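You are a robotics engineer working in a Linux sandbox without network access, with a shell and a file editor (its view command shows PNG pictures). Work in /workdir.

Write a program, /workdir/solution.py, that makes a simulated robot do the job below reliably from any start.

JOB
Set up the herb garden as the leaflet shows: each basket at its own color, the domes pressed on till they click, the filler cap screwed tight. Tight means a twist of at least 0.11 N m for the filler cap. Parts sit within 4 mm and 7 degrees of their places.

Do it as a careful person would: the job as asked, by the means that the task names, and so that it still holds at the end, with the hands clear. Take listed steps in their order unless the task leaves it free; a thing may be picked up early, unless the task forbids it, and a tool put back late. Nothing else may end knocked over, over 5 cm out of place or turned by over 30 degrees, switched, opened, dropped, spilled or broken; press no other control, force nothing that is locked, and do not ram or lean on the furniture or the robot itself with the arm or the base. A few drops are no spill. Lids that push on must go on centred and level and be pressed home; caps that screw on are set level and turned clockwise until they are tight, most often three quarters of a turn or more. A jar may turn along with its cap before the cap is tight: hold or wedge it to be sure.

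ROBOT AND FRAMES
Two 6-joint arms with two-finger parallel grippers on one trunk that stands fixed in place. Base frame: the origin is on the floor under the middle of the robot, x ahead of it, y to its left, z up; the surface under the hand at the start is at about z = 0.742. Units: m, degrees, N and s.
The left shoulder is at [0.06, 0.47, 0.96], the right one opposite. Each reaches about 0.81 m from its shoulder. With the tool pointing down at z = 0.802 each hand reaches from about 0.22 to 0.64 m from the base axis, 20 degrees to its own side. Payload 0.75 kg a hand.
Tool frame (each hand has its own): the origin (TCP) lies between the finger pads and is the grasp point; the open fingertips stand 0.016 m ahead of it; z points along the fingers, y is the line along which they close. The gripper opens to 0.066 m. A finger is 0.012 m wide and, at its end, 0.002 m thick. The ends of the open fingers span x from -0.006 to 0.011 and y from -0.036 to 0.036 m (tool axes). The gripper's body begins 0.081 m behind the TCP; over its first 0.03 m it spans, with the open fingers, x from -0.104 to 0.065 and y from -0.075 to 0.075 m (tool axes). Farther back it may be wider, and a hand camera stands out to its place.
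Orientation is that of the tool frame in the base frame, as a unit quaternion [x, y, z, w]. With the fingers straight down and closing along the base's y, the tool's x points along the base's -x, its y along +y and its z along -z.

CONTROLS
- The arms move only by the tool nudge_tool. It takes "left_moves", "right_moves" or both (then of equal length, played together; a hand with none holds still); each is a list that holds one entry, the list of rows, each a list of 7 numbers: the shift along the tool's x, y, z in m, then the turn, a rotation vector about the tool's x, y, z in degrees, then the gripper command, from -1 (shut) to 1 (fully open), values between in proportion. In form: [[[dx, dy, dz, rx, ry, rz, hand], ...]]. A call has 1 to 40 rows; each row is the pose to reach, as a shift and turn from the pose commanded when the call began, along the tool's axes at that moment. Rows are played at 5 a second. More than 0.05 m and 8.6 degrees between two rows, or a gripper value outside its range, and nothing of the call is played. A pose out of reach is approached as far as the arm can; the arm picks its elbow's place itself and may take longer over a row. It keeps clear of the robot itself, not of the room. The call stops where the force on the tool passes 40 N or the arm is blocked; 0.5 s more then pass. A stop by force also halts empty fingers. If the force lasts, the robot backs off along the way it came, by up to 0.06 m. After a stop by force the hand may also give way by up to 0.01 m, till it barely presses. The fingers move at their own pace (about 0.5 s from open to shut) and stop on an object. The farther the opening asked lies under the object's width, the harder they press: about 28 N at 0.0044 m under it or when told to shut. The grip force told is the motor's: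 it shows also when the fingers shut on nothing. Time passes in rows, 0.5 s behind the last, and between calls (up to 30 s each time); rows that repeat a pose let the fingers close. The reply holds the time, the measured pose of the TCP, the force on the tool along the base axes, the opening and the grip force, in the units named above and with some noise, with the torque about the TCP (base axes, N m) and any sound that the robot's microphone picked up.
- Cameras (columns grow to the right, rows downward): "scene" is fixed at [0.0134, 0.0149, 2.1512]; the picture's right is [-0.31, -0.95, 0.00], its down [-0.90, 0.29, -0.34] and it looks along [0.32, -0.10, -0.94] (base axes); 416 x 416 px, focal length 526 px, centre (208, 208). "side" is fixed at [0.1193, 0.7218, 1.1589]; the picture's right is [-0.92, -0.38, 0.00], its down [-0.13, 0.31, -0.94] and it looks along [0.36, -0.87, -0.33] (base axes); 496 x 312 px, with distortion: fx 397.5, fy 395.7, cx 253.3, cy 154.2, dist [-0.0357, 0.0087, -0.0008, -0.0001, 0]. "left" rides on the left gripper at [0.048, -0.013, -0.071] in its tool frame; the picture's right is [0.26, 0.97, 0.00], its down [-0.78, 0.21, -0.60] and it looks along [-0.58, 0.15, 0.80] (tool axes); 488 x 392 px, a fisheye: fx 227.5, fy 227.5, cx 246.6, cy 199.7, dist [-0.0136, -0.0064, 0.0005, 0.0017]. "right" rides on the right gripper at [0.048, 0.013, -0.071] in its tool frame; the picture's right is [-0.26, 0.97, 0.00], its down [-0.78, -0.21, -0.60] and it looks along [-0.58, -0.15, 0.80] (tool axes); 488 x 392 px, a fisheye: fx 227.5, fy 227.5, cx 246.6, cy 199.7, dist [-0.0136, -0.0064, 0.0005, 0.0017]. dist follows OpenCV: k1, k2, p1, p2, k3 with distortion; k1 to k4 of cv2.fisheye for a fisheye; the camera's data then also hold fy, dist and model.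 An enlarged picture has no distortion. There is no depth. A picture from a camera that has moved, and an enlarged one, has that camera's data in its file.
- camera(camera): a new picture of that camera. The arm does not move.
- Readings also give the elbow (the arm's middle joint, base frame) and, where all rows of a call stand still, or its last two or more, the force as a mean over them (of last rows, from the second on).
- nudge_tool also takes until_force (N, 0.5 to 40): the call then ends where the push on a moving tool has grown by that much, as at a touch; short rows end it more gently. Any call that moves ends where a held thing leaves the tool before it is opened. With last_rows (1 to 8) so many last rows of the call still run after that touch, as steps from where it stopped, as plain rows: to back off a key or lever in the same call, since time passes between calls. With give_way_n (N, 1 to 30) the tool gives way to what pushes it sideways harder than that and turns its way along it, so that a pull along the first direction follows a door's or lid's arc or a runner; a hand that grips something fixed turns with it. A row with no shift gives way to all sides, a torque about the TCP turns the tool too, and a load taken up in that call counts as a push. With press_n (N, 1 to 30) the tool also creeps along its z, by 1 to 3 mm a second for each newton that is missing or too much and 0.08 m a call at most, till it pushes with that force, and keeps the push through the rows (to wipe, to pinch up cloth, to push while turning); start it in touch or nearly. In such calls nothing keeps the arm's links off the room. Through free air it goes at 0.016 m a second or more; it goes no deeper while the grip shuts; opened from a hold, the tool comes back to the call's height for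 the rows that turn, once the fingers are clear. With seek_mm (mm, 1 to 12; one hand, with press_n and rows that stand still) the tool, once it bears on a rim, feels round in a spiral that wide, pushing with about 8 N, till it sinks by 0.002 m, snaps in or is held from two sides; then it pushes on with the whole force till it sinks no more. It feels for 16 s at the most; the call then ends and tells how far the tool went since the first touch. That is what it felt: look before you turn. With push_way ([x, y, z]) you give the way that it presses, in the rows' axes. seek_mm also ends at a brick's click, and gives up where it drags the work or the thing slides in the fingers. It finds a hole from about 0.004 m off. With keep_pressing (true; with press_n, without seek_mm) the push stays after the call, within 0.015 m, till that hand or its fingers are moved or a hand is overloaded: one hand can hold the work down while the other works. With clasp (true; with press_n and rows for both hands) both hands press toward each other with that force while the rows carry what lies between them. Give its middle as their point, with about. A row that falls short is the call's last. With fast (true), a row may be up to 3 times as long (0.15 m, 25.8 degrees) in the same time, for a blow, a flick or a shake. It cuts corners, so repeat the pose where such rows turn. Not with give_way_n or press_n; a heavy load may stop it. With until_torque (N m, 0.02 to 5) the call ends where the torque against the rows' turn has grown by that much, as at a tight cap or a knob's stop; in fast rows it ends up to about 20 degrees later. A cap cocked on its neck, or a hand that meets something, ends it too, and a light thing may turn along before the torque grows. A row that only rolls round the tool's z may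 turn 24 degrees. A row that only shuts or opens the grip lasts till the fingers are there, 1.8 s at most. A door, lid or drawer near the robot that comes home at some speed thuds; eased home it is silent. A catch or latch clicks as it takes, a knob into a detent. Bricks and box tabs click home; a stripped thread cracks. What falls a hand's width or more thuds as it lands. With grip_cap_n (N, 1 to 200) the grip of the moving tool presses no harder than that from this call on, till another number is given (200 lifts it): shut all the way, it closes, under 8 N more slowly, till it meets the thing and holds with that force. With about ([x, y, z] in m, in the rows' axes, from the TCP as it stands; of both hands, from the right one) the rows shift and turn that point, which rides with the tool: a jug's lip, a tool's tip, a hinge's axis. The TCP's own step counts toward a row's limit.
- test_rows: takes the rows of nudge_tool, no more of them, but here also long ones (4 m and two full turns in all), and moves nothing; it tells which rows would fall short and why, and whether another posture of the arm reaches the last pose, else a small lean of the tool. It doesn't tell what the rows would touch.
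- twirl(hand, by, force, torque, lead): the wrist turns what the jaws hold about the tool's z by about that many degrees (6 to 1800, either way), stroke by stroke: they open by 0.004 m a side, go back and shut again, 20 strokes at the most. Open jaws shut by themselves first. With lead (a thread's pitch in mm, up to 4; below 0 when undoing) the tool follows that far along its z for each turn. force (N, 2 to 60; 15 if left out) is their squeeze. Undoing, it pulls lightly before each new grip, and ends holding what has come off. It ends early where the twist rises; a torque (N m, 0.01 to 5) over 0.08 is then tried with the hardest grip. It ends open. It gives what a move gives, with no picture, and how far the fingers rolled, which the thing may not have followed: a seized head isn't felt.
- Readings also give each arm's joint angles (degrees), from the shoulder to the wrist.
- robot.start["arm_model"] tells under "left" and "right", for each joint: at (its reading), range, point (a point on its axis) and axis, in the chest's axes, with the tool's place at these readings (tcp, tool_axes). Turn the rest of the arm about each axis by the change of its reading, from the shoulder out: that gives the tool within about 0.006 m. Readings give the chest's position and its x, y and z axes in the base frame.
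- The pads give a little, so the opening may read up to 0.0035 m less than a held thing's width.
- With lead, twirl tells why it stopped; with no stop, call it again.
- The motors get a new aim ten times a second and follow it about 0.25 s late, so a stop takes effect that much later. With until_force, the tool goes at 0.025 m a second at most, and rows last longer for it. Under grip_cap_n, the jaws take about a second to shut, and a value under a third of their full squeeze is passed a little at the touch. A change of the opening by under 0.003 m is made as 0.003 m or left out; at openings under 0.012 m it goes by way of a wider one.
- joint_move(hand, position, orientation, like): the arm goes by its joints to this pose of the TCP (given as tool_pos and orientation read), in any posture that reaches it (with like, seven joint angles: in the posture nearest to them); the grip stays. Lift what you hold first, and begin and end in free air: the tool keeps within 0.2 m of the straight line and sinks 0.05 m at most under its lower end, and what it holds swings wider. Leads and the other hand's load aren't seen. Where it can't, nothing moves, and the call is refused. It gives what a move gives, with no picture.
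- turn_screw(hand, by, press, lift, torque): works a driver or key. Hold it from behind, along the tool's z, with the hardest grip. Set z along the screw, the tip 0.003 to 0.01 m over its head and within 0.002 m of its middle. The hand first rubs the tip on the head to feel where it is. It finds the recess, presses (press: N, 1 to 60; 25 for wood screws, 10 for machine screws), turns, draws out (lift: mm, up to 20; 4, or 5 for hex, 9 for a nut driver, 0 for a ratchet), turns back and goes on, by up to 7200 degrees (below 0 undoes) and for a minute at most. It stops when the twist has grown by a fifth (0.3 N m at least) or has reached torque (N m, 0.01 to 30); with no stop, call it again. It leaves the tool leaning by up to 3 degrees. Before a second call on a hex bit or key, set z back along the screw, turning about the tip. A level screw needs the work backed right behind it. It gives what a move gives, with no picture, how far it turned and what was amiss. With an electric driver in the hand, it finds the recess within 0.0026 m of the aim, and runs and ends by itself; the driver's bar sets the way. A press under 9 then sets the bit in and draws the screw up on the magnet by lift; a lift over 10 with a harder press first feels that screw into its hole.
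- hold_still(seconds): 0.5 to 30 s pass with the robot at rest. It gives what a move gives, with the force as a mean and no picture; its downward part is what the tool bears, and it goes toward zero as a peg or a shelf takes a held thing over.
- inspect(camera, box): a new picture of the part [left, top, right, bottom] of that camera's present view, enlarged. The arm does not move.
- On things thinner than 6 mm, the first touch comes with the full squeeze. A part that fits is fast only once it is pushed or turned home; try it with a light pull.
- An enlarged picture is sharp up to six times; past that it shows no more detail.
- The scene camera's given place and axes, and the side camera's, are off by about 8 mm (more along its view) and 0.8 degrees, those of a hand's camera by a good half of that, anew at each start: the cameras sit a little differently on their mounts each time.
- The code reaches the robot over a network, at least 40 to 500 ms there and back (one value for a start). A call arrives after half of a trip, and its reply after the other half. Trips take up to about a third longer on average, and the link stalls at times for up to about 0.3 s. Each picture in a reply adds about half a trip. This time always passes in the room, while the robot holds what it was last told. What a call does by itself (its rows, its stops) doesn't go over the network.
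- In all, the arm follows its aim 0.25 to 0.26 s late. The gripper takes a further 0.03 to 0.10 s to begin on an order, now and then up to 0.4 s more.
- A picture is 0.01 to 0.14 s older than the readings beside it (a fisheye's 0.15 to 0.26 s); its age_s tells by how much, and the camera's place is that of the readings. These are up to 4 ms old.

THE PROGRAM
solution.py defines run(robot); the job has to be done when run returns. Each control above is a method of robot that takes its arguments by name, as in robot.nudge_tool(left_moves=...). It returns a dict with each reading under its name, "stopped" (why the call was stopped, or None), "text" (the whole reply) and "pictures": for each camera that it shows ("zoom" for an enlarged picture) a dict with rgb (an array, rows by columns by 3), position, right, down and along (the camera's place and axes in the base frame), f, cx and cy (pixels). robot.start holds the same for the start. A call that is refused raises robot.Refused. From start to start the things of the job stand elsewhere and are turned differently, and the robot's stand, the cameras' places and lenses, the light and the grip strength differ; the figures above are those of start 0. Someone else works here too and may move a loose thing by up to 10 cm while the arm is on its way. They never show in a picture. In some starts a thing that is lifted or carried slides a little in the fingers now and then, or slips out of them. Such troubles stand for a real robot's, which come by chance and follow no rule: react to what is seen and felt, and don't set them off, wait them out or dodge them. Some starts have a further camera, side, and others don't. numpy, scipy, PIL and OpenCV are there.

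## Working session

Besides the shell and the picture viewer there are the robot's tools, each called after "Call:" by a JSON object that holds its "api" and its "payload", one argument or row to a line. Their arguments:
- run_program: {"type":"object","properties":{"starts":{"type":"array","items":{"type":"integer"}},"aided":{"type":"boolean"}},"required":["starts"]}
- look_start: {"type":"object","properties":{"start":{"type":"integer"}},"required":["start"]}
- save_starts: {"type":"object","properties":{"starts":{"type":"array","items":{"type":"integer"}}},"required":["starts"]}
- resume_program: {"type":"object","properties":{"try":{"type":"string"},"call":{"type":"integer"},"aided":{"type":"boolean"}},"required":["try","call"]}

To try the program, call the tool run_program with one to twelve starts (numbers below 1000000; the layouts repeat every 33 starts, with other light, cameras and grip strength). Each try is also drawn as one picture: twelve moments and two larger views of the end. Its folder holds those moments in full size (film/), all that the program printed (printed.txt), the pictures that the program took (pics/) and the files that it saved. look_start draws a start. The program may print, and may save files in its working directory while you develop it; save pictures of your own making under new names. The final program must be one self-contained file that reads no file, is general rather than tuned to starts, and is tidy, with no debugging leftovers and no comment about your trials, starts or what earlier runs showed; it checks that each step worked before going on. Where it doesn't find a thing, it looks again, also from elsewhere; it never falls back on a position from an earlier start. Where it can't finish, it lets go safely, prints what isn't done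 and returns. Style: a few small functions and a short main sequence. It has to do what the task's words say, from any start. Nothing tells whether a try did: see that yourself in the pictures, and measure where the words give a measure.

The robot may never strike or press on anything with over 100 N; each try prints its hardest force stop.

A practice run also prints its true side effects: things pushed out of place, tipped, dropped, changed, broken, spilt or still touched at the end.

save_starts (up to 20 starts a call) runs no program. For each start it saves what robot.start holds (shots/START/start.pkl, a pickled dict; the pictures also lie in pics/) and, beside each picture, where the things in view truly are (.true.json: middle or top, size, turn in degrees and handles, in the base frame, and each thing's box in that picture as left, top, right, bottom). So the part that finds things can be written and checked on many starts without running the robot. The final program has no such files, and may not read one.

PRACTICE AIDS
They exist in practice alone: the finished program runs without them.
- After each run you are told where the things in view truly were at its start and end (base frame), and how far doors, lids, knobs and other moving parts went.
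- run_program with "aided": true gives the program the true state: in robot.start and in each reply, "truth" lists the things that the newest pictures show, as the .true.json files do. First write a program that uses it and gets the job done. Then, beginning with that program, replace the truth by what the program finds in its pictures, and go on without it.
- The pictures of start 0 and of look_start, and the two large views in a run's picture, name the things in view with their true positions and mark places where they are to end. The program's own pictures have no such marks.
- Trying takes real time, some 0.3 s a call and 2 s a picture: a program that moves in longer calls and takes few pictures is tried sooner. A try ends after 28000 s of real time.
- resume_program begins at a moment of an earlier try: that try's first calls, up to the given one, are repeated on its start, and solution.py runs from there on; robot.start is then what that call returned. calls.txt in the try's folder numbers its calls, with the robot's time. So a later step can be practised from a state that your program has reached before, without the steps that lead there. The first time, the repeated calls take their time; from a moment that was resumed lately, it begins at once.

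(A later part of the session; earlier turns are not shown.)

```bash
cd /workdir && ls && wc -l src/*.py && cat src/n_finish.py && cat src/y_main.py
```

```text
__pycache__
a.txt
a1.txt
a2.txt
an1.py
an3.py
an4.py
armfit.pkl
armfit.py
armfit2.py
armfit3.py
bed.py
boxfit.py
build.sh
chk.py
cmds.py
diag.py
dist.py
dump.py
ed.py
ends.py
ent.py
ev.py
ev2.py
exp1.py
exp2.py
exp3.py
extra.pkl
fall.py
final_065.py
fing.pkl
fing.py
fing2.py
fs
fstat.py
geo.py
geo1.pkl
geo1a.pkl
geo2.py
geo_init.py
gfit.py
hit.py
jumps.py
lay.py
lib.py
logs.py
low.sh
maps.py
mock.py
mock_047.txt
mock_all.txt
mock_patch.py
mockall.sh
mont.py
o1.txt
o2.txt
obs
pics
rall.sh
replay.py
res.sh
rp
rp.py
runs
seg.sh
shots
show.py
shw.py
solution.py
src
src_014
src_020b
src_029
src_034
src_035
src_037
src_042
src_048
src_054
src_056
src_057
src_060
src_064
src_065
st.py
start0
sum.sh
surv.py
sw.py
t.py
t2.py
topm.py
tr.sh
tw.py
v
x.py
x1.py
x2.py
x3.py
x4.py
x5.py
x6.py
x7.py
x8.py
xp.py
xr.py
yaw.py
    58 src/a_kin.py
   146 src/b_shape.py
    93 src/c_view.py
   116 src/d_fit.py
    88 src/dev.py
   229 src/e_parts.py
    55 src/f_chain.py
   190 src/g_belief.py
   124 src/h_map.py
   155 src/i_arm.py
   194 src/j_bench.py
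   151 src/k_plan.py
   135 src/l_look.py
   326 src/m_handle.py
    85 src/n_finish.py
    88 src/y_main.py
  2233 total


# ---------------------------------------------------------------- screwing and pressing

PITCH, TIGHT, JOINT_DRAG = 3 * MM, 0.11, 0.075
PRODS = grips((0, 0, 33), 0, tilts=range(-30, 51, 10))


def best_stroke(bench, cap):
    """The arm and the holds on the cap, in clockwise order, of the longest easy stroke."""
    tools, costs = options(bench, cap, cap.T, 0.02)
    best = (0, None, None)
    for a, g, first in np.ndindex(costs.shape):
        order = (first - np.arange(15)) % len(ROUND)
        smooth = np.abs(np.diff(bench.arms[a].aim(tools[g, order]), axis=0)).max(1) < 35 * DEG
        count = np.cumprod((costs[a, g, order] < costs.min() + 5) & np.r_[True, smooth]).sum()
        count -= 1 - count % 2
        if count > 1:
            merit = (count - 1) / (3 + costs[a, g, order[:count]].mean())
            best = max(best, (merit, bench.arms[a], inv(cap.T) @ tools[g, order[:count]]), key=itemgetter(0))
    if not best[0]:
        raise Trouble('no arm can turn it')
    return best[1:]


def stroke(arm, cap, holds, squeeze):
    """Grips the cap, turns it piece by piece while bearing down, and goes back with open fingers. The stroke ends
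    where two pieces running meet the twist of a tight cap; returns for each piece whether it did."""
    arm.grip(0, squeeze)
    firm = []
    for k in range(2, len(holds), 2):
        arm.follow(arm.aim(raised(cap.T @ holds[k - 1:k + 1], -k * PITCH / len(ROUND))), 0.7, push=4)
        firm.append(arm.torque > JOINT_DRAG - TIGHT * arm.tool.T[2, 2])
        if sum(firm[-2:]) == 2:
            break
    arm.grip(arm.width + 2 * SPARE)
    arm.follow(arm.aim(cap.T @ holds[k::-1]), 1, push=0)
    return firm


def screw(bench, cap, seat):
    """Turns the cap, stroke by stroke, till it is down on the deck and withstands the twist."""
    arm, holds = best_stroke(bench, cap)
    reach_for(bench, arm, cap, holds[0], cap.kind.grips[0].width)
    firm = []
    while len(firm) < 2 * len(ROUND):
        firm += stroke(arm, cap, holds, cap.kind.squeeze if len(firm) < 1.2 * len(ROUND) else 28)
        bench.tank.slide(1.5, 0.7)
        cap.loosen(spread((0.3, 0.3, 1), 0.5))
        if cap not in look(bench, arm, *garden(bench)) or not seat.holds(cap):
            raise Trouble('it does not show on the neck')
        if sum(firm[-2:]) == 2 and cap.local[2, 3] < (DECK_TOP + 2) * MM:
            return arm.rise(0.04)
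        arm.line(cap.T @ holds[0], push=0)
    raise Trouble('it does not get tight')


def press(bench, dome, seat):
    """Presses on the dome's top with the shut fingers, harder and harder till it clicks."""
    if bench.link.clicks:
        return
    tools, costs = options(bench, dome, seat.T, 0.02, PRODS)
    a, g, k = cheapest(costs)
    arm, hold = bench.arms[a], inv(dome.T) @ tools[g, k]
    tips = apply(hold, gripper_dots(0))
    hold[:3, 3] += 32 * MM * Z - tips[tips[:, 2] < tips[:, 2].min() + 0.5 * MM].mean(0)
    dome.tried.append(PRODS[g])
    call_up(bench, arm)
    travel(bench, arm, arm.above(dome.T @ hold, 0.02))
    if dome not in look(bench, arm, *garden(bench)):
        raise Trouble('it does not show on the basket')
    arm.opening, push = 3 * MM, 6
    arm.line(raised(dome.T @ hold, 5 * MM))
    arm.line(dome.T @ hold, push=3)
    arm.line(pose((seat.T - dome.T)[:3, 3]) @ dome.T @ hold, push=push)
    while not bench.link.clicks and arm.push < 31 and push < 50:
        push += min(9, 34 - arm.push)
        arm.line(arm.tool.T, push=push)
    arm.rise(0.02)
    arm.opening = OPEN
    arm.rise(0.02)
    dome.loosen(spread((0.5, 0.5, 2), 2))
    look(bench, arm, *garden(bench))
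    if not bench.link.clicks:
        raise Trouble('it did not click')


# ---------------------------------------------------------------- the job

def left_to_right(parts):
    return sorted(parts, key=lambda part: -part.T[1, 3])


def steps(bench):
    """Each part with its seat, in the leaflet's order."""
    yield bench.pump, Seat(bench.tank, (*CRADLE, FLOOR))
    on_tank = bench.deck, Seat(bench.tank, (0, 0, RIM - LIP))
    yield on_tank
    for fasten in (None, screw):
        yield bench.cap, Seat(bench.deck, (*NECK, NECK_TOP - 3), fasten=fasten)
        yield on_tank  # the cap may have drawn it along
    for colour, hole in zip(label_colours(bench), HOLES):
        yield bench.baskets[colour], Seat(bench.deck, (*hole, DECK_TOP - FLANGE))
    baskets = left_to_right(bench.baskets.values())
    for sponge, basket in zip(left_to_right(bench.sponges), baskets):
        yield sponge, Seat(basket, (0, 0, 3), above=9)
    for dome, basket in zip(left_to_right(bench.domes), baskets):
        yield dome, Seat(basket, (0, 0, 39), above=2, fasten=press)
    yield bench.post, Seat(bench.tank, (*SOCKET, SOCKET_FLOOR + 80), within=5)
    yield bench.lamp, Seat(bench.post, (0, -LAMP_SOCKET[1], 80 - LAMP.depth / MM), within=8)


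def install(bench, part, seat):
    if part.landing is None:
        find_struck(bench)
    if part.parent is bench.table and part not in (bench.post, bench.lamp) and too_far(bench, part):
        rake(bench, part)
    elif not seat.holds(part):
        move(bench, part, seat)
    if not seat.holds(part):
        return False
    if seat.fasten:
        seat.fasten(bench, part, seat)
    elif not seat.above:
        seat.settle(part)
    return True


def attempt(work, bench, part, *seat):
    """Repeats a piece of work till it is done. After a trouble it frees the hands and finds the part again."""
    bench.link.clicks, troubled = 0, False
    for _ in range(12):
        try:
            if troubled:
                free_hands(bench)
                find_again(bench, part, *seat)
                troubled = False
            if work(bench, part, *seat):
                return
        except MISHAPS as trouble:
            print(f'{part.name}: {trouble}')
            troubled = True
    raise Trouble(f'the {part.name} could not be fitted')


def withdraw(bench):
    """Takes the hands away. What they cannot put down is let go in the end."""
    for count in range(4):
        try:
            free_hands(bench)
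            return call_up(bench, None)
        except MISHAPS as trouble:
            print(f'withdrawing: {trouble}')
        for arm in bench.arms:
            arm.load = None if count else arm.load


def run(robot):
    bench = Bench(robot)
    done = {bench.leaflet, bench.tank}
    try:
        look_around(bench)
        for part in bench.known(*done, bench.pump, bench.deck):
            if hemmed_in(bench, part):
                attempt(fetch, bench, part)
        for part, seat in steps(bench):
            stack = {other for other in bench.parts if part in (other, other.parent)}
            done -= stack
            attempt(install, bench, part, seat)
            done |= stack
    except MISHAPS as trouble:
        print(f'Stopped, as {trouble}. Not done:', ', '.join(part.name for part in bench.parts if part not in done))
    withdraw(bench)
```

```bash
cd /workdir && cat src/m_handle.py && cat src/e_parts.py
```

```text
# ---------------------------------------------------------------- taking and placing

class Seat:
    """Where a part belongs: a place on a holder, give or take some mm. The part is let go so far above it,
    and maybe fastened."""

    def __init__(self, holder, place, within=3.5, above=0, fasten=None):
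        self.holder, self.local, self.fasten = holder, pose(np.array(place) * MM), fasten
        self.within, self.above = within * MM, above * MM

    @property
    def T(self):
        return self.holder.T @ self.local

    def holds(self, part):
        T = max(inv(self.T) @ part.T @ part.kind.alike, key=np.trace)
        gap = apply(T, part.kind.middle) - part.kind.middle
        angle = np.linalg.norm(rotvec(T)[:2 if part.kind.round else 3])
        return (part.parent is self.holder and max(np.hypot(*gap[:2]), angle * 33 * MM) < self.within
                and gap[2] < self.within - MM + min(self.above, 2 * MM))

    def settle(self, part):
        """Takes it that the part lies level in its seat, within its play."""
        sideways = part.kind.play / MM / 1.5
        info = np.linalg.inv(spread((sideways, sideways, 0.5), (0.2, 0.2, 1e3 if part.kind.round else 2)))
        step = twist(max(inv(part.T) @ self.T @ part.kind.alike, key=np.trace))
        part.belief.update(part.slope_in(self.holder), info, info @ step)


def misfit(part, T):
    """How far the part's feet are beside and above their places at the pose T."""
    gaps = apply(part.T, part.kind.feet) - apply(T, part.kind.feet)
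    return np.hypot(*gaps.T[:2]).max(), gaps[:, 2].max()


def reach_for(bench, arm, part, hold, width):
    """Brings the open fingers to both sides of a part."""
    def miss():
        return np.abs(apply(inv(arm.tool.T) @ part.T @ hold, TIP) - TIP).max()
    call_up(bench, arm)
    arm.opening = min(width + 3 * SPARE, OPEN)
    travel(bench, arm, arm.above(part.T @ hold, 0.05))
    if not look(bench, arm, part):
        part.missed.append(part.T)
        raise Trouble('it is not where it was')
    arm.opening = min(width + SPARE, OPEN)
    across = (part.T @ hold)[:3, 1]
    arm.line(pose(0.025 * unit(Z - across[2] * across)) @ part.T @ hold)
    for allowed in (1.8, 1.8, 2.5, 3.5):
        arm.line(part.T @ hold, push=0)
        if not look(bench, arm, part) or miss() > 11 * MM:
            break
        if miss() < allowed * MM:
            return
    raise Trouble('it is not between the fingers')


def take(bench, arm, part, grip, hold):
    part.slide(1.5, 1)
    part.tried.append(grip)
    reach_for(bench, arm, part, hold, grip.width)
    arm.grip(0, part.kind.squeeze)
    if abs(arm.width - grip.width) > 7 * MM:
        raise Trouble('the fingers did not close on it')
    arm.load, arm.hold, part.landing = part, grip, None
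    part.attach(arm.tool, 1.5, 3)
    if overhang(part):
        arm.line(pose((overhang(part), 0, 4 * MM)) @ arm.tool.T, push=0)
    arm.rise(0.04)
    watch(bench, arm)


def watch(bench, arm):
    """Looks at the garden and at the part in the hand, which may have slid; returns what is seen."""
    if not arm.holding:
        raise Trouble('it slipped out of the hand')
    arm.load.loosen(arm.load.jolt() / 50)
    bench.tank.slide(0.3, 0.1)
    seen, helper = look(bench, arm, arm.load, *garden(bench)), bench.other(arm)
    if helper.gaze:
        seen += seen_in(bench, helper.camera.zoom(*helper.gaze), garden(bench) + [arm.load])
    return set(seen)


def can_hold(bench, arm, poses, spare=0):
    """Whether the hand can have its load at these poses, however that has turned in the fingers, with so many
    degrees and mm to spare."""
    part, tools = arm.load, poses @ inv(arm.load.local)
    turn = min(np.linalg.norm(rotvec(T)) for T in part.local @ part.kind.alike @ arm.hold.T)
    return (turn < 35 * DEG and within_limits(arm.aim(tools), spare * DEG).all()
            and bench.hand_room(tools, arm.width, bench.things(part)).min() > 3 * (spare - 4) * MM)


def lower(bench, arm, poses, push=None):
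    """Takes the held part through these poses and tells how far it ends from the last one."""
    if not can_hold(bench, arm, poses):
        raise Trouble('it has shifted too far in the fingers')
    for T in poses @ inv(arm.load.local):
        arm.line(T, push)
    if arm.load not in watch(bench, arm) and arm.load not in watch(bench, arm):
        raise Trouble('it does not show in the hand')
    return misfit(arm.load, poses[-1])


def bring(bench, arm, seat):
    """Carries the part over its seat, turned the way that suits the arm best."""
    part = arm.load
    costs = options(bench, part, seat.T, part.kind.depth + 0.01, [arm.hold])[1][bench.arms.index(arm), 0]
    nominal = inv(part.kind.alike[costs.argmin()] @ arm.hold.T)
    part.attach(arm.tool, 1, 1.5, arm.tool.T @ max(part.local @ part.kind.alike, key=lambda T: (T * nominal).sum()))
    travel(bench, arm, arm.above(seat.T @ inv(part.local), part.kind.depth + 0.025))
    if not watch(bench, arm) > {part} or part.kind.play < MM:
        call_helper(bench, arm, seat)
        if not watch(bench, arm) > {part}:
            raise Trouble('it or its place does not show')


def call_helper(bench, arm, seat):
    kind, helper = arm.load.kind, bench.other(arm)
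    if not helper.gaze:
        look_on(bench, helper, apply(seat.T, kind.feet.mean(0) + (kind.depth + 0.01) * Z), 0.1)


def swoop(kind, way):
    """Poses from the seat by which a part comes in, leaning, along a way: its low edge catches and guides it."""
    foot, tilt = kind.feet.mean(0), cross(Z, way * kind.lean)
    marks = ((-2.5, 8, 1), (-2.5, 1.2, 1), (3, 0, 1), (3, -3, 0.5)) if tilt.any() else ((0, 4, 0),)
    return np.array([pose(foot + along * MM * way + max(kind.depth + height * MM, -MM) * Z, share * tilt) @ pose(-foot)
                     for along, height, share in marks + ((0, -6, 0),)])


def ways_in(bench, arm, seat):
    """The swoops that the arm can make, the easy ones first, and the way straight down, over and over."""
    kind = arm.load.kind
    out = unit(apply(inv(seat.T), arm.foot[:3, 3]) * (-1, -1, 0))
    swoops = [swoop(kind, apply(T, out if kind.round else -np.sign(out))) for T in turns(4)]
    swoops.sort(key=lambda poses: np.floor(strain(arm, seat.T @ poses @ inv(arm.load.local)).max() / 3))
    while True:
        yield from (poses for poses in swoops if can_hold(bench, arm, seat.T @ poses, 2))
        yield swoop(kind, 0 * X)


def caught(bench, arm, seat):
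    """Lifts the part off the rim of its seat, and goes down again if it has caught after all and its holder comes along."""
    down = arm.tool.T
    arm.rise(min(arm.load.kind.depth, 7 * MM))
    call_helper(bench, arm, seat)
    if arm.load in watch(bench, arm) and misfit(arm.load, seat.T)[1] < 1.2 * MM:
        arm.line(down, push=6)
        return True
    return False


def enter(bench, arm, seat):
    """Lines the part up just over its seat and tries whether it goes in: from each side, in the end also round about."""
    kind = arm.load.kind
    for k, poses in zip(range(14), ways_in(bench, arm, seat)):
        poses = pose(0.2 * kind.play * max(k - 4, 0) * rot(2.4 * k * Z) @ X) @ poses
        for _ in range(3):
            if lower(bench, arm, seat.T @ poses[:1])[0] < kind.play:
                break
        if lower(bench, arm, seat.T @ poses[1:], 0)[1] < 2.7 * MM or caught(bench, arm, seat):
            return
    raise Trouble('it does not go in')


def drop_height(bench, arm, seat):
    """How far above its seat the part is let go: higher than planned, if the fingertips come too near the holder."""
    heights, holder = seat.above * np.linspace(1, 2.2, 12), (seat.holder.kind.shape, seat.holder.T)
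    tools = np.array([raised(seat.T, height) for height in heights]) @ inv(arm.load.local)
    return min(heights[bench.hand_room(tools, arm.width + SPARE, [holder]) > 5 * MM], default=heights[-1])


def sink(bench, arm, seat):
    """Lowers the part home, pushing harder where it sticks; returns how far it has still to drop."""
    for push in (0, 1, 2, 3, 5, 8, 12, None):
        above, fall = misfit(arm.load, seat.T)[1], drop_height(bench, arm, seat)
        if above < fall + 2 * MM:
            return fall
        if push is None:
            raise Trouble('it does not go down')
        lower(bench, arm, raised(seat.T, max(above - 25 * arm.load.kind.play, fall))[None], push)


def release(bench, arm, holder, fall=0):
    """Lets go, draws the hand back and tells whether the part is seen where it was put."""
    arm.grip(arm.width + SPARE)
    if arm.width < min(arm.hold.width, arm.opening - 3 * MM):
        arm.grip(0, arm.load.kind.squeeze)
        raise Trouble('the fingers have no room to open')
    part, arm.load = arm.load, None
    part.attach(holder, (1.5, 1.5, 3), 3, raised(part.T, -fall))
    arm.rise(0.04)
    return part in look(bench, arm, *garden(bench), part)


def lay(bench, arm, T):
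    """Brings the held part down to the pose T on the table."""
    part = arm.load
    tools, costs = options(bench, part, T, 0.03, arm.holds())
    tool = tools[cheapest(costs[bench.arms.index(arm)])]
    travel(bench, arm, arm.above(tool, 0.03))
    watch(bench, arm)
    arm.line(raised(tool, apply(T, part.kind.middle)[2] - apply(tool @ part.local, part.kind.middle)[2] - MM), push=0)


def set_down(bench, arm, T):
    """Puts the held part on the table. A place where that fails counts as blocked from then on."""
    bench.blocked.append((arm.load.kind.shape, T))
    lay(bench, arm, T)
    bench.blocked.pop()
    release(bench, arm, bench.table)


def move(bench, part, seat):
    """Brings a part to its seat, or first to another place on the table where one grip will not do."""
    arm, grip, hold, stopover = plan(bench, part, seat.T)
    take(bench, arm, part, grip, hold)
    if stopover is not None:
        return set_down(bench, arm, stopover)
    bring(bench, arm, seat)
    enter(bench, arm, seat)
    fall = sink(bench, arm, seat)
    if not (release(bench, arm, seat.holder, fall) and seat.holds(part)):
        raise Trouble('it does not show in its place')


def hemmed_in(bench, part):
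    """Whether a part will be much harder to reach once the garden before it has grown."""
    grown = [(Shape(box(-150, 150, -55, 55, 0, 100)), bench.tank.T)]
    now, later = (options(bench, part, part.T, 0.03, obstacles=things)[1].min() for things in ([], grown))
    return later > max(now + 3, 12)


def fetch(bench, part):
    """Moves a part to a free place on the table."""
    tools, costs = options(bench, part, part.T, 0.03)
    a, g, k = cheapest(costs)
    take(bench, bench.arms[a], part, part.grips[g], inv(part.T) @ tools[g, k])
    set_down(bench, bench.arms[a], free_place(bench, bench.arms[a]))
    return True


def note_fall(bench, part):
    """Takes it that a part has fallen about straight down till it met something, and may have struck those nearby."""
    poses = np.array([raised(part.T, -depth) for depth in np.arange(0, 0.4, 0.005)])
    part.landing = poses[np.argmax(bench.room(spread_out(poses, part.kind.shape.dots), bench.things(part)).min(1) < 0)]
    bench.struck += [other for other in bench.known(bench.tank, bench.leaflet, *bench.struck) if other.parent is bench.table
                     and part.kind.shape.distance(apply(inv(part.landing) @ other.T, other.kind.shape.dots)).min() < 0.03]
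    part.attach(bench.table, 0, 0, part.landing)
    part.lose()


def free_hands(bench):
    """Puts down what the hands still hold and lifts them clear."""
    for arm in bench.arms:
        if arm.load and not arm.holding:
            note_fall(bench, arm.load)
            arm.load = None
        if not arm.load and arm.opening == 0:
            arm.grip(arm.width + SPARE)
        if not parked(arm):
            arm.rise(0.03, plumb=arm.load.kind.depth if arm.load else 0)
            arm.reset()
        if arm.load:
            set_down(bench, arm, free_place(bench, arm))


def find_again(bench, part, seat=None):
    """Looks for a part in its seat and on the table."""
    if seat and part.parent is seat.holder and shows(bench, part):
        return
    lifted = part.parent is not bench.table
    part.lose()
    find_garden(bench)
    bench.find(bench.overview(), [part])
    if part.located and (part.toppled or part.landing is not None):
        part.lose()  # just how it lies shows only from near
    elif seat and lifted and not part.located:
        part.attach(seat.holder, (1.5, 1.5, 3), 3, seat.T)
        find_garden(bench)
        if not shows(bench, part):
            part.forget()
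    sweep(bench, [part])
    if seat and np.linalg.norm((part.T - seat.T)[:3, 3]) < seat.within:
        part.attach(seat.holder, 1, 1)


def find_struck(bench):
    """Makes sure of the parts that a falling one may have moved."""
    while bench.struck:
        part = bench.struck.pop()
        if part.parent is bench.table and not shows(bench, part):
            find_again(bench, part)


def too_far(bench, part):
    out = part.middle - nearest_arm(bench, part.middle).foot[:3, 3]
    return np.hypot(*out[:2]) > 0.65 and np.isinf(options(bench, part, part.T, 0.03)[1].min())


def swing(bench, arm, part):
    """The first and the last pose of the post, as this arm holds it out and sweeps the part toward the other arm."""
    out, hub = part.middle - arm.foot[:3, 3], (*arm.foot[:2, 3], bench.table.T[2, 3] + 6 * MM)
    held = pose((np.hypot(*out[:2]) - 0.05) * X, Z * np.pi / 2) @ POST.rests[0]
    return [pose(hub, Z * (np.arctan2(out[1], out[0]) + arm.side * angle * DEG)) @ held for angle in (3.5, -4)]


def rake(bench, part):
    """Brings a part nearer that no hand can reach, by means of the post."""
    if not shows(bench, part):
        part.missed.append(part.T)
        raise Trouble('it is not where it was')
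    find_again(bench, bench.post)
    first, last = min((swing(bench, arm, part) for arm in bench.arms),
                      key=lambda poses: sum(options(bench, bench.post, T, 0.05)[1].min() for T in poses))
    arm, grip, hold, stopover = plan(bench, bench.post, first)
    take(bench, arm, bench.post, grip, hold)
    if stopover is not None:
        return set_down(bench, arm, stopover)
    lay(bench, arm, first)
    arm.line(last @ inv(first) @ arm.tool.T, push=0)
    free_hands(bench)
    find_again(bench, part)


# ---------------------------------------------------------------- the kit (mm; z up from each part's foot)

RIM, FLOOR, CRADLE, SOCKET, SOCKET_FLOOR = 67, 6, (-70, 24), (0, 67.5), 30
LIP, DECK_TOP, NECK, NECK_TOP = 6.5, 10.7, (100, 33), 19.7
HOLES = [(57 * k, -12) for k in range(-2, 3)]
FLANGE, LAMP_SOCKET = 36, (0, 46)


def tank_shape():
    s = Shape(box(-150, 150, -55, -51, 0, 65.4), box(-150, 150, 51, 55, 0, 65.4), box(-150, -146, -55, 55, 0, 65.4),
              box(146, 150, -55, 55, 0, 65.4), box(-150, 150, -55, 55, 0, FLOOR), box(-15.5, 15.5, 55, 80, 0, 65.7))
    s.frame(-150, 150, -55, 55, 65.4, (30, 14), gap=6)
    s.frame(-146.2, 146.2, -51.2, 51.2, 65.4, (10, 4), 1, gap=6)
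    s.frame(-150, 150, -55, 55, 0.2, (20, 8), gap=6)
    s.frame(-11.4, 11.4, 59.2, 75.9, 65.7, (7, 6), 1, gap=1)
    s.line((-15, 80, 65.7), (15, 80, 65.7), 6, Y)
    x, y = CRADLE
    for e in (-1, 1):
        s.line((e * 15.5, 57, 65.7), (e * 15.5, 80, 65.7), 5, e * X)
        s.line((e * 15.5, 80, 5), (e * 15.5, 80, 65), 5, e * X)
        s.line((x + e * 24, y - 17, 13.8), (x + e * 24, y + 17, 13.8), 4, e * X)
        for f in (-1, 1):
            s.line((x + e * 14, y + f * 19, 13.8), (x + e * 22, y + f * 19, 13.8), 2, f * Y)
    return s


def deck_shape():
    s = Shape(box(-150, 150, -55, 55, LIP, DECK_TOP), cone(12, DECK_TOP, 12, NECK_TOP, at=NECK),
              box(-145, 145, -50, 50, 0, LIP))
    s.frame(-150, 150, -55, 55, DECK_TOP, (30, 12), 1, gap=2)
    s.frame(-150, 150, -55, 55, LIP, (30, 12), 1, gap=2)
    for x, y in HOLES:
        s.circle(15.5, DECK_TOP, 16, x, y)
        s.frame(x - 22.1, x + 22.1, -52, -36.7, DECK_TOP + 0.2, (6, 3), -1, gap=1)
    s.circle(12, NECK_TOP, 12, *NECK)
    s.circle(9, NECK_TOP, 12, *NECK, step=1)
    s.block(-29.8, 29.8, 22, 34, 7, 30.8, 2.5, (4, 1, 1))
    return s


def basket_shape():
    s = Shape(cone(12.4, 0, 14.7, FLANGE), cone(21, FLANGE, 21, 39), cone(15.5, 39, 15.5, 50))
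    for r, z, count in ((15.5, 50, 24), (13.4, 50, 24), (21, FLANGE, 32), (21, 39, 32), (12.4, 0.2, 24)):
        s.circle(r, z, count)
    s.side((0, 0, 0), 12.4, (0, 0, FLANGE), 14.7, 8)
    s.side((0, 0, 39), 15.5, (0, 0, 50), 15.5, 3)
    return s


def sponge_shape():
    s = Shape(cone(9.1, 0, 11.9, 34), cone(11.9, 34, 11.8, 56))
    s.circle(11.8, 56, 24)
    s.circle(9.1, 0.1, 24)
    s.circle(3, 56.1, 6, step=1)
    s.side((0, 0, 0), 9.1, (0, 0, 34), 11.9, 10)
    s.side((0, 0, 34), 11.9, (0, 0, 56), 11.8, 7)
    return s


def dome_shape():
    s = Shape(cone(19.1, 0, 18.95, 21), cone(18.95, 21, 15.8, 28.3), cone(15.8, 28.3, 8.4, 31.5))
    s.circle(19.1, 0.1, 48)
    s.side((0, 0, 0), 19.1, (0, 0, 21), 18.95, 8)
    s.shoulder(8.3, 21.3, 10.5, 40)
    s.circle(16, 28.8, 40, step=-2)
    return s


def pump_shape():
    s = Shape(cone(5, 34, 5, 46))
    s.block(-19.9, 19.9, -14.9, 14.9, 0, 33.8, 2.5, (10, 8, 8))
    s.circle(5, 46, 14)
    s.circle(3.2, 46, 10, step=1)
    return s


def cap_shape():
    s = Shape(cone(16.5, 0, 16.2, 15.3, 4, 17))
    s.circle(16.5, 0.2, 40)
    s.circle(16.2, 15.3, 32)
    s.circle(12.6, -0.1, 32, step=1)
    s.side((0, 0, 0), 16.5, (0, 0, 14), 16.5, 5)
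    return s


def post_shape():
    s = Shape()
    s.block(-10.75, 10.75, -7.9, 7.9, -79.9, 79.9, 0.3, (8, 6, 24))
    return s


def lamp_shape():
    s = Shape()
    s.block(-109.9, 109.9, -58.4, -8.2, 0.3, 18, 4, (30, 10, 2))
    s.block(-15.3, 15.3, -9, 36, 0.2, 17.9, 0.6, (0, 10, 0))
    s.block(-15.3, 15.3, 33.8, 58.4, 0, 30.6, 0.3, (8, 6, 6))
    for x in np.linspace(50, 90, 7):
        for e in (-1, 1):
            s.frame(e * x - 1, e * x + 1, -47.3, -19.3, 18.2, (1, 2), 1)
    return s


def leaflet_shape():
    s = Shape(Solid([(x, y, z) for x in (-210, 210) for y, z in ((0, 0), (0, 4), (150.5, 265), (150.5, 0))]))
    s.line((-210, 0, 3), (210, 0, 3), 30, -Y)
    s.line((-210, 150.5, 265), (210, 150.5, 265), 30, Y)
    for e in (-1, 1):
        s.line((e * 210, 0, 4), (e * 210, 150.5, 265), 20, e * X)
    return s


TIP, OPEN, SPARE = np.array([4.2, 0, 15]) * MM, 66 * MM, 10 * MM
SIGHT = np.linspace((0.048, 0, -0.071), TIP, 30)[:22]  # from the hand's camera toward the fingertips


@cache
def finger_shape(width):
    """Both fingers in the tool's frame, at an opening in mm."""
    s = Shape()
    for e in (-1, 1):
        def at(x, y, z):
            return np.array([x, e * (y + width / 2), z])
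        tip = [at(x, y, 16.3) for x in (-0.6, 8.9) for y in (0, 1.7)]
        root = [at(x, y, z) for x, z in ((19.3, -38), (-26, -53), (19, -53)) for y in (6.3, 26.7)]
        bulge = [at(x, y, z) for x, z in ((19, -38), (27.5, -48), (27, -55), (-26, -53), (20, -82), (-20, -82))
                 for y in (7, 27)]
        s.solids += [Solid(tip + root), Solid(bulge)]
        s.line(at(8, 0, 16.5), at(0.3, -0.2, 16.1), 8, Z, 1)
        s.line(at(-0.6, -0.2, 16), at(-25.1, 6.6, -51), 24, -X, 1)
        s.line(at(8.7, 1.66, 16.54), at(16.6, 20.5, -24.1), 20, e * Y, 1)
        s.line(at(11, 1.17, 5.7), at(19.3, 5.9, -37.6), 6, X)
        s.line(at(2.3, 1.9, -2), at(-16.8, 7.1, -55), 8, X)
    return s


@cache
def gripper_shape(width):
    """Fingers, rail, camera, side block and wrist."""
    return Shape(*finger_shape(width).solids, box(-25, 25, -75, 75, -105, -81), box(38, 65, -25, 25, -90, -67),
                 box(-104, -50, -24, 24, -150, -97), box(-34, 34, -40, 40, -220, -105))


def gripper_dots(width):
    return gripper_shape(round(min(width, OPEN) / MM)).dots


def turns(count):
    return [pose(turn=Z * 2 * np.pi * k / count) for k in range(count)]


@dataclass(eq=False)
class Grip:
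    """A way to hold a part: the tool's pose in the part's frame."""
    T: np.ndarray
    width: float
    cost: float


def grips(point, width, headings=(0,), tilts=range(-40, 51, 10), cost=0):
    """Grips with the fingertips at a point, in mm. Tilted fingers reach a little past it."""
    return [Grip(pose(np.array(point) * MM, Z * heading * DEG) @ pose(4 * MM * np.sin(tilt * DEG) * X, Y * (180 - tilt) * DEG)
                 @ pose(-TIP), width * MM, cost) for heading in headings for tilt in tilts]


def side_grips(height, width, heading=0):
    """Grips across a part that has toppled."""
    return grips((0, 0, height), width, [heading], (70, 90, -90, -110, -130), 2)


def end_grips(length, tilts=(0,)):
    """Grips on the foot and the top of a part that has toppled."""
    lying = pose(length / 2 * MM * Z, X * np.pi / 2)
    return [Grip(lying @ grip.T @ pose(3 * MM * Z), grip.width, 8) for grip in grips((0, 0, 0), length, (0, 180), tilts)]


class Kind:
    """What is known of a sort of part: alike are the turns that leave it the same; its weight and the squeeze
    that it bears are in N. Its feet are the points that go into its seat, by depth and with so much play, in mm.
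    On its way in, its leading edge dips by lean degrees, along x and y; a part that goes over its seat dips the other
    edge. rests are the turns in degrees with which it can lie on the table, the usual one first, and fallen more grips
    for the others. Soft parts give in a grip. A long part may be mistaken by so many mm lengthwise."""

    def __init__(self, shape, alike, ways=(), weight=0, squeeze=28, soft=False, depth=0, play=1, feet=(0 * X,),
                 lean=(0, 0), rests=(0 * X,), fallen=(), lengthwise=0):
        self.shape, self.alike, self.round = shape, np.array(alike), len(alike) > 4
        self.weight, self.squeeze, self.soft, self.lean = weight, squeeze, soft, np.r_[lean, 0] * DEG
        self.depth, self.play, self.feet = depth * MM, play * MM, np.array(feet) * MM
        self.grips = [grip for grip in ways if shape.distance(apply(grip.T, gripper_dots(grip.width + SPARE))).min() > MM]
        self.rests, self.fallen = [self.lying(turn * DEG) for turn in rests], list(fallen)
        self.middle = (shape.corners().max(0) + shape.corners().min(0)) / 2
        self.slim, self.lengthwise = np.hypot(*shape.corners().T[:2]).max() < 22 * MM, lengthwise

    def lying(self, turn):
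        """The part's pose on the table after this turn."""
        return pose(-Z * apply(pose(turn=turn), self.shape.corners())[:, 2].min(), turn)

    def headings(self, rest, count):
        """Such a pose in so many headings, as far as they differ."""
        return [T @ rest for T in turns(1 if self.round and rest[2, 2] > 0.9 else count)]


ROUND, FAR = turns(24), range(20, 61, 5)
LEAFLET, TANK = Kind(leaflet_shape(), turns(1)), Kind(tank_shape(), turns(1))
PUMP = Kind(pump_shape(), turns(2), grips((0, 0, 24), 40, (90,)) + grips((0, 0, 24), 30)
            + grips((0, 0, 38), 10, range(0, 180, 30), (0, 10, 20), 3) + grips((0, 0, 41), 10, range(0, 180, 30), FAR, 4),
            weight=0.6, depth=8, feet=((-20, 0, 0), (20, 0, 0)), lean=(4, 5), rests=(0 * X, 90 * X, 90 * Y),
            fallen=side_grips(17, 40, 90) + side_grips(17, 30) + end_grips(46, range(-90, 90, 15)))
DECK = Kind(deck_shape(), turns(1), grips((0, 28, 19), 12, (0, 180)) + grips((0, 27, 19), 59.6, (90, -90), cost=8),
            weight=2.2, depth=LIP, play=0.9, feet=((-145, 0, 0), (145, 0, 0), (0, -50, 0), (0, 50, 0)), lean=(0.7, 2.5))
CAP = Kind(cap_shape(), ROUND, grips((0, 0, 8), 33), squeeze=18, depth=3, rests=(0 * X, 90 * X, 180 * X),
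           fallen=side_grips(8, 33) + grips((0, 0, 8), 33, tilts=(-155, 180, 155), cost=2))
BASKET = Kind(basket_shape(), ROUND, grips((0, 0, 45), 31) + grips((0, 0, 46), 31, tilts=FAR, cost=2),
              squeeze=15, depth=FLANGE, play=2, rests=(0 * X, 76.6 * X), fallen=side_grips(18, 27))
SPONGE = Kind(sponge_shape(), ROUND, grips((0, 0, 47), 23.6) + grips((-2, 0, 51), 23.6, tilts=FAR, cost=3), squeeze=6,
              soft=True, depth=47, play=2.5, rests=(0 * X, 86 * X), fallen=side_grips(38, 23.6) + end_grips(56))
DOME = Kind(dome_shape(), ROUND, grips((0, 0, 14), 38) + grips((-1, 0, 17), 38, tilts=FAR, cost=3), squeeze=8,
            soft=True, depth=11, play=1.2, lean=(-10, -10), rests=(0 * X, 90 * X), fallen=side_grips(12, 38))
POST = Kind(post_shape(), [T @ U for T in turns(2) for U in (pose(), pose(turn=X * np.pi))],
            grips((0, 0, 20), 22, (90,), range(-130, -29, 10)) + grips((0, 0, 20), 16, (0,), range(-130, -29, 10), 1)
            + grips((0, 0, 55), 22, (90,), (-50, -40), 12) + grips((0, 0, 55), 16, (0,), (-50, -40), 12),
            weight=0.6, depth=36, play=0.7, feet=((-11, 0, -80), (11, 0, -80)), lean=(7, 9), rests=(90 * X, 90 * Y),
            lengthwise=15)
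LAMP = Kind(lamp_shape(), turns(1), grips((0, 5, 8), 30.6, (90, -90)) + grips((0, 16, 8), 30.6, (90, -90), cost=1)
            + grips((0, 3, 12), 30.6, (90,), FAR, 3) + grips((0, 7, 14), 30.6, (90,), FAR, 4)
            + grips((0, 2, 15), 30.6, (90,), FAR, 8)
            + grips((30, -33.3, 8), 50, (0, 180), cost=3) + grips((-30, -33.3, 8), 50, (0, 180), cost=3),
            weight=1.5, depth=26, play=0.7, feet=((-11, 46, 0), (11, 46, 0)), lean=(-6, -8))
```

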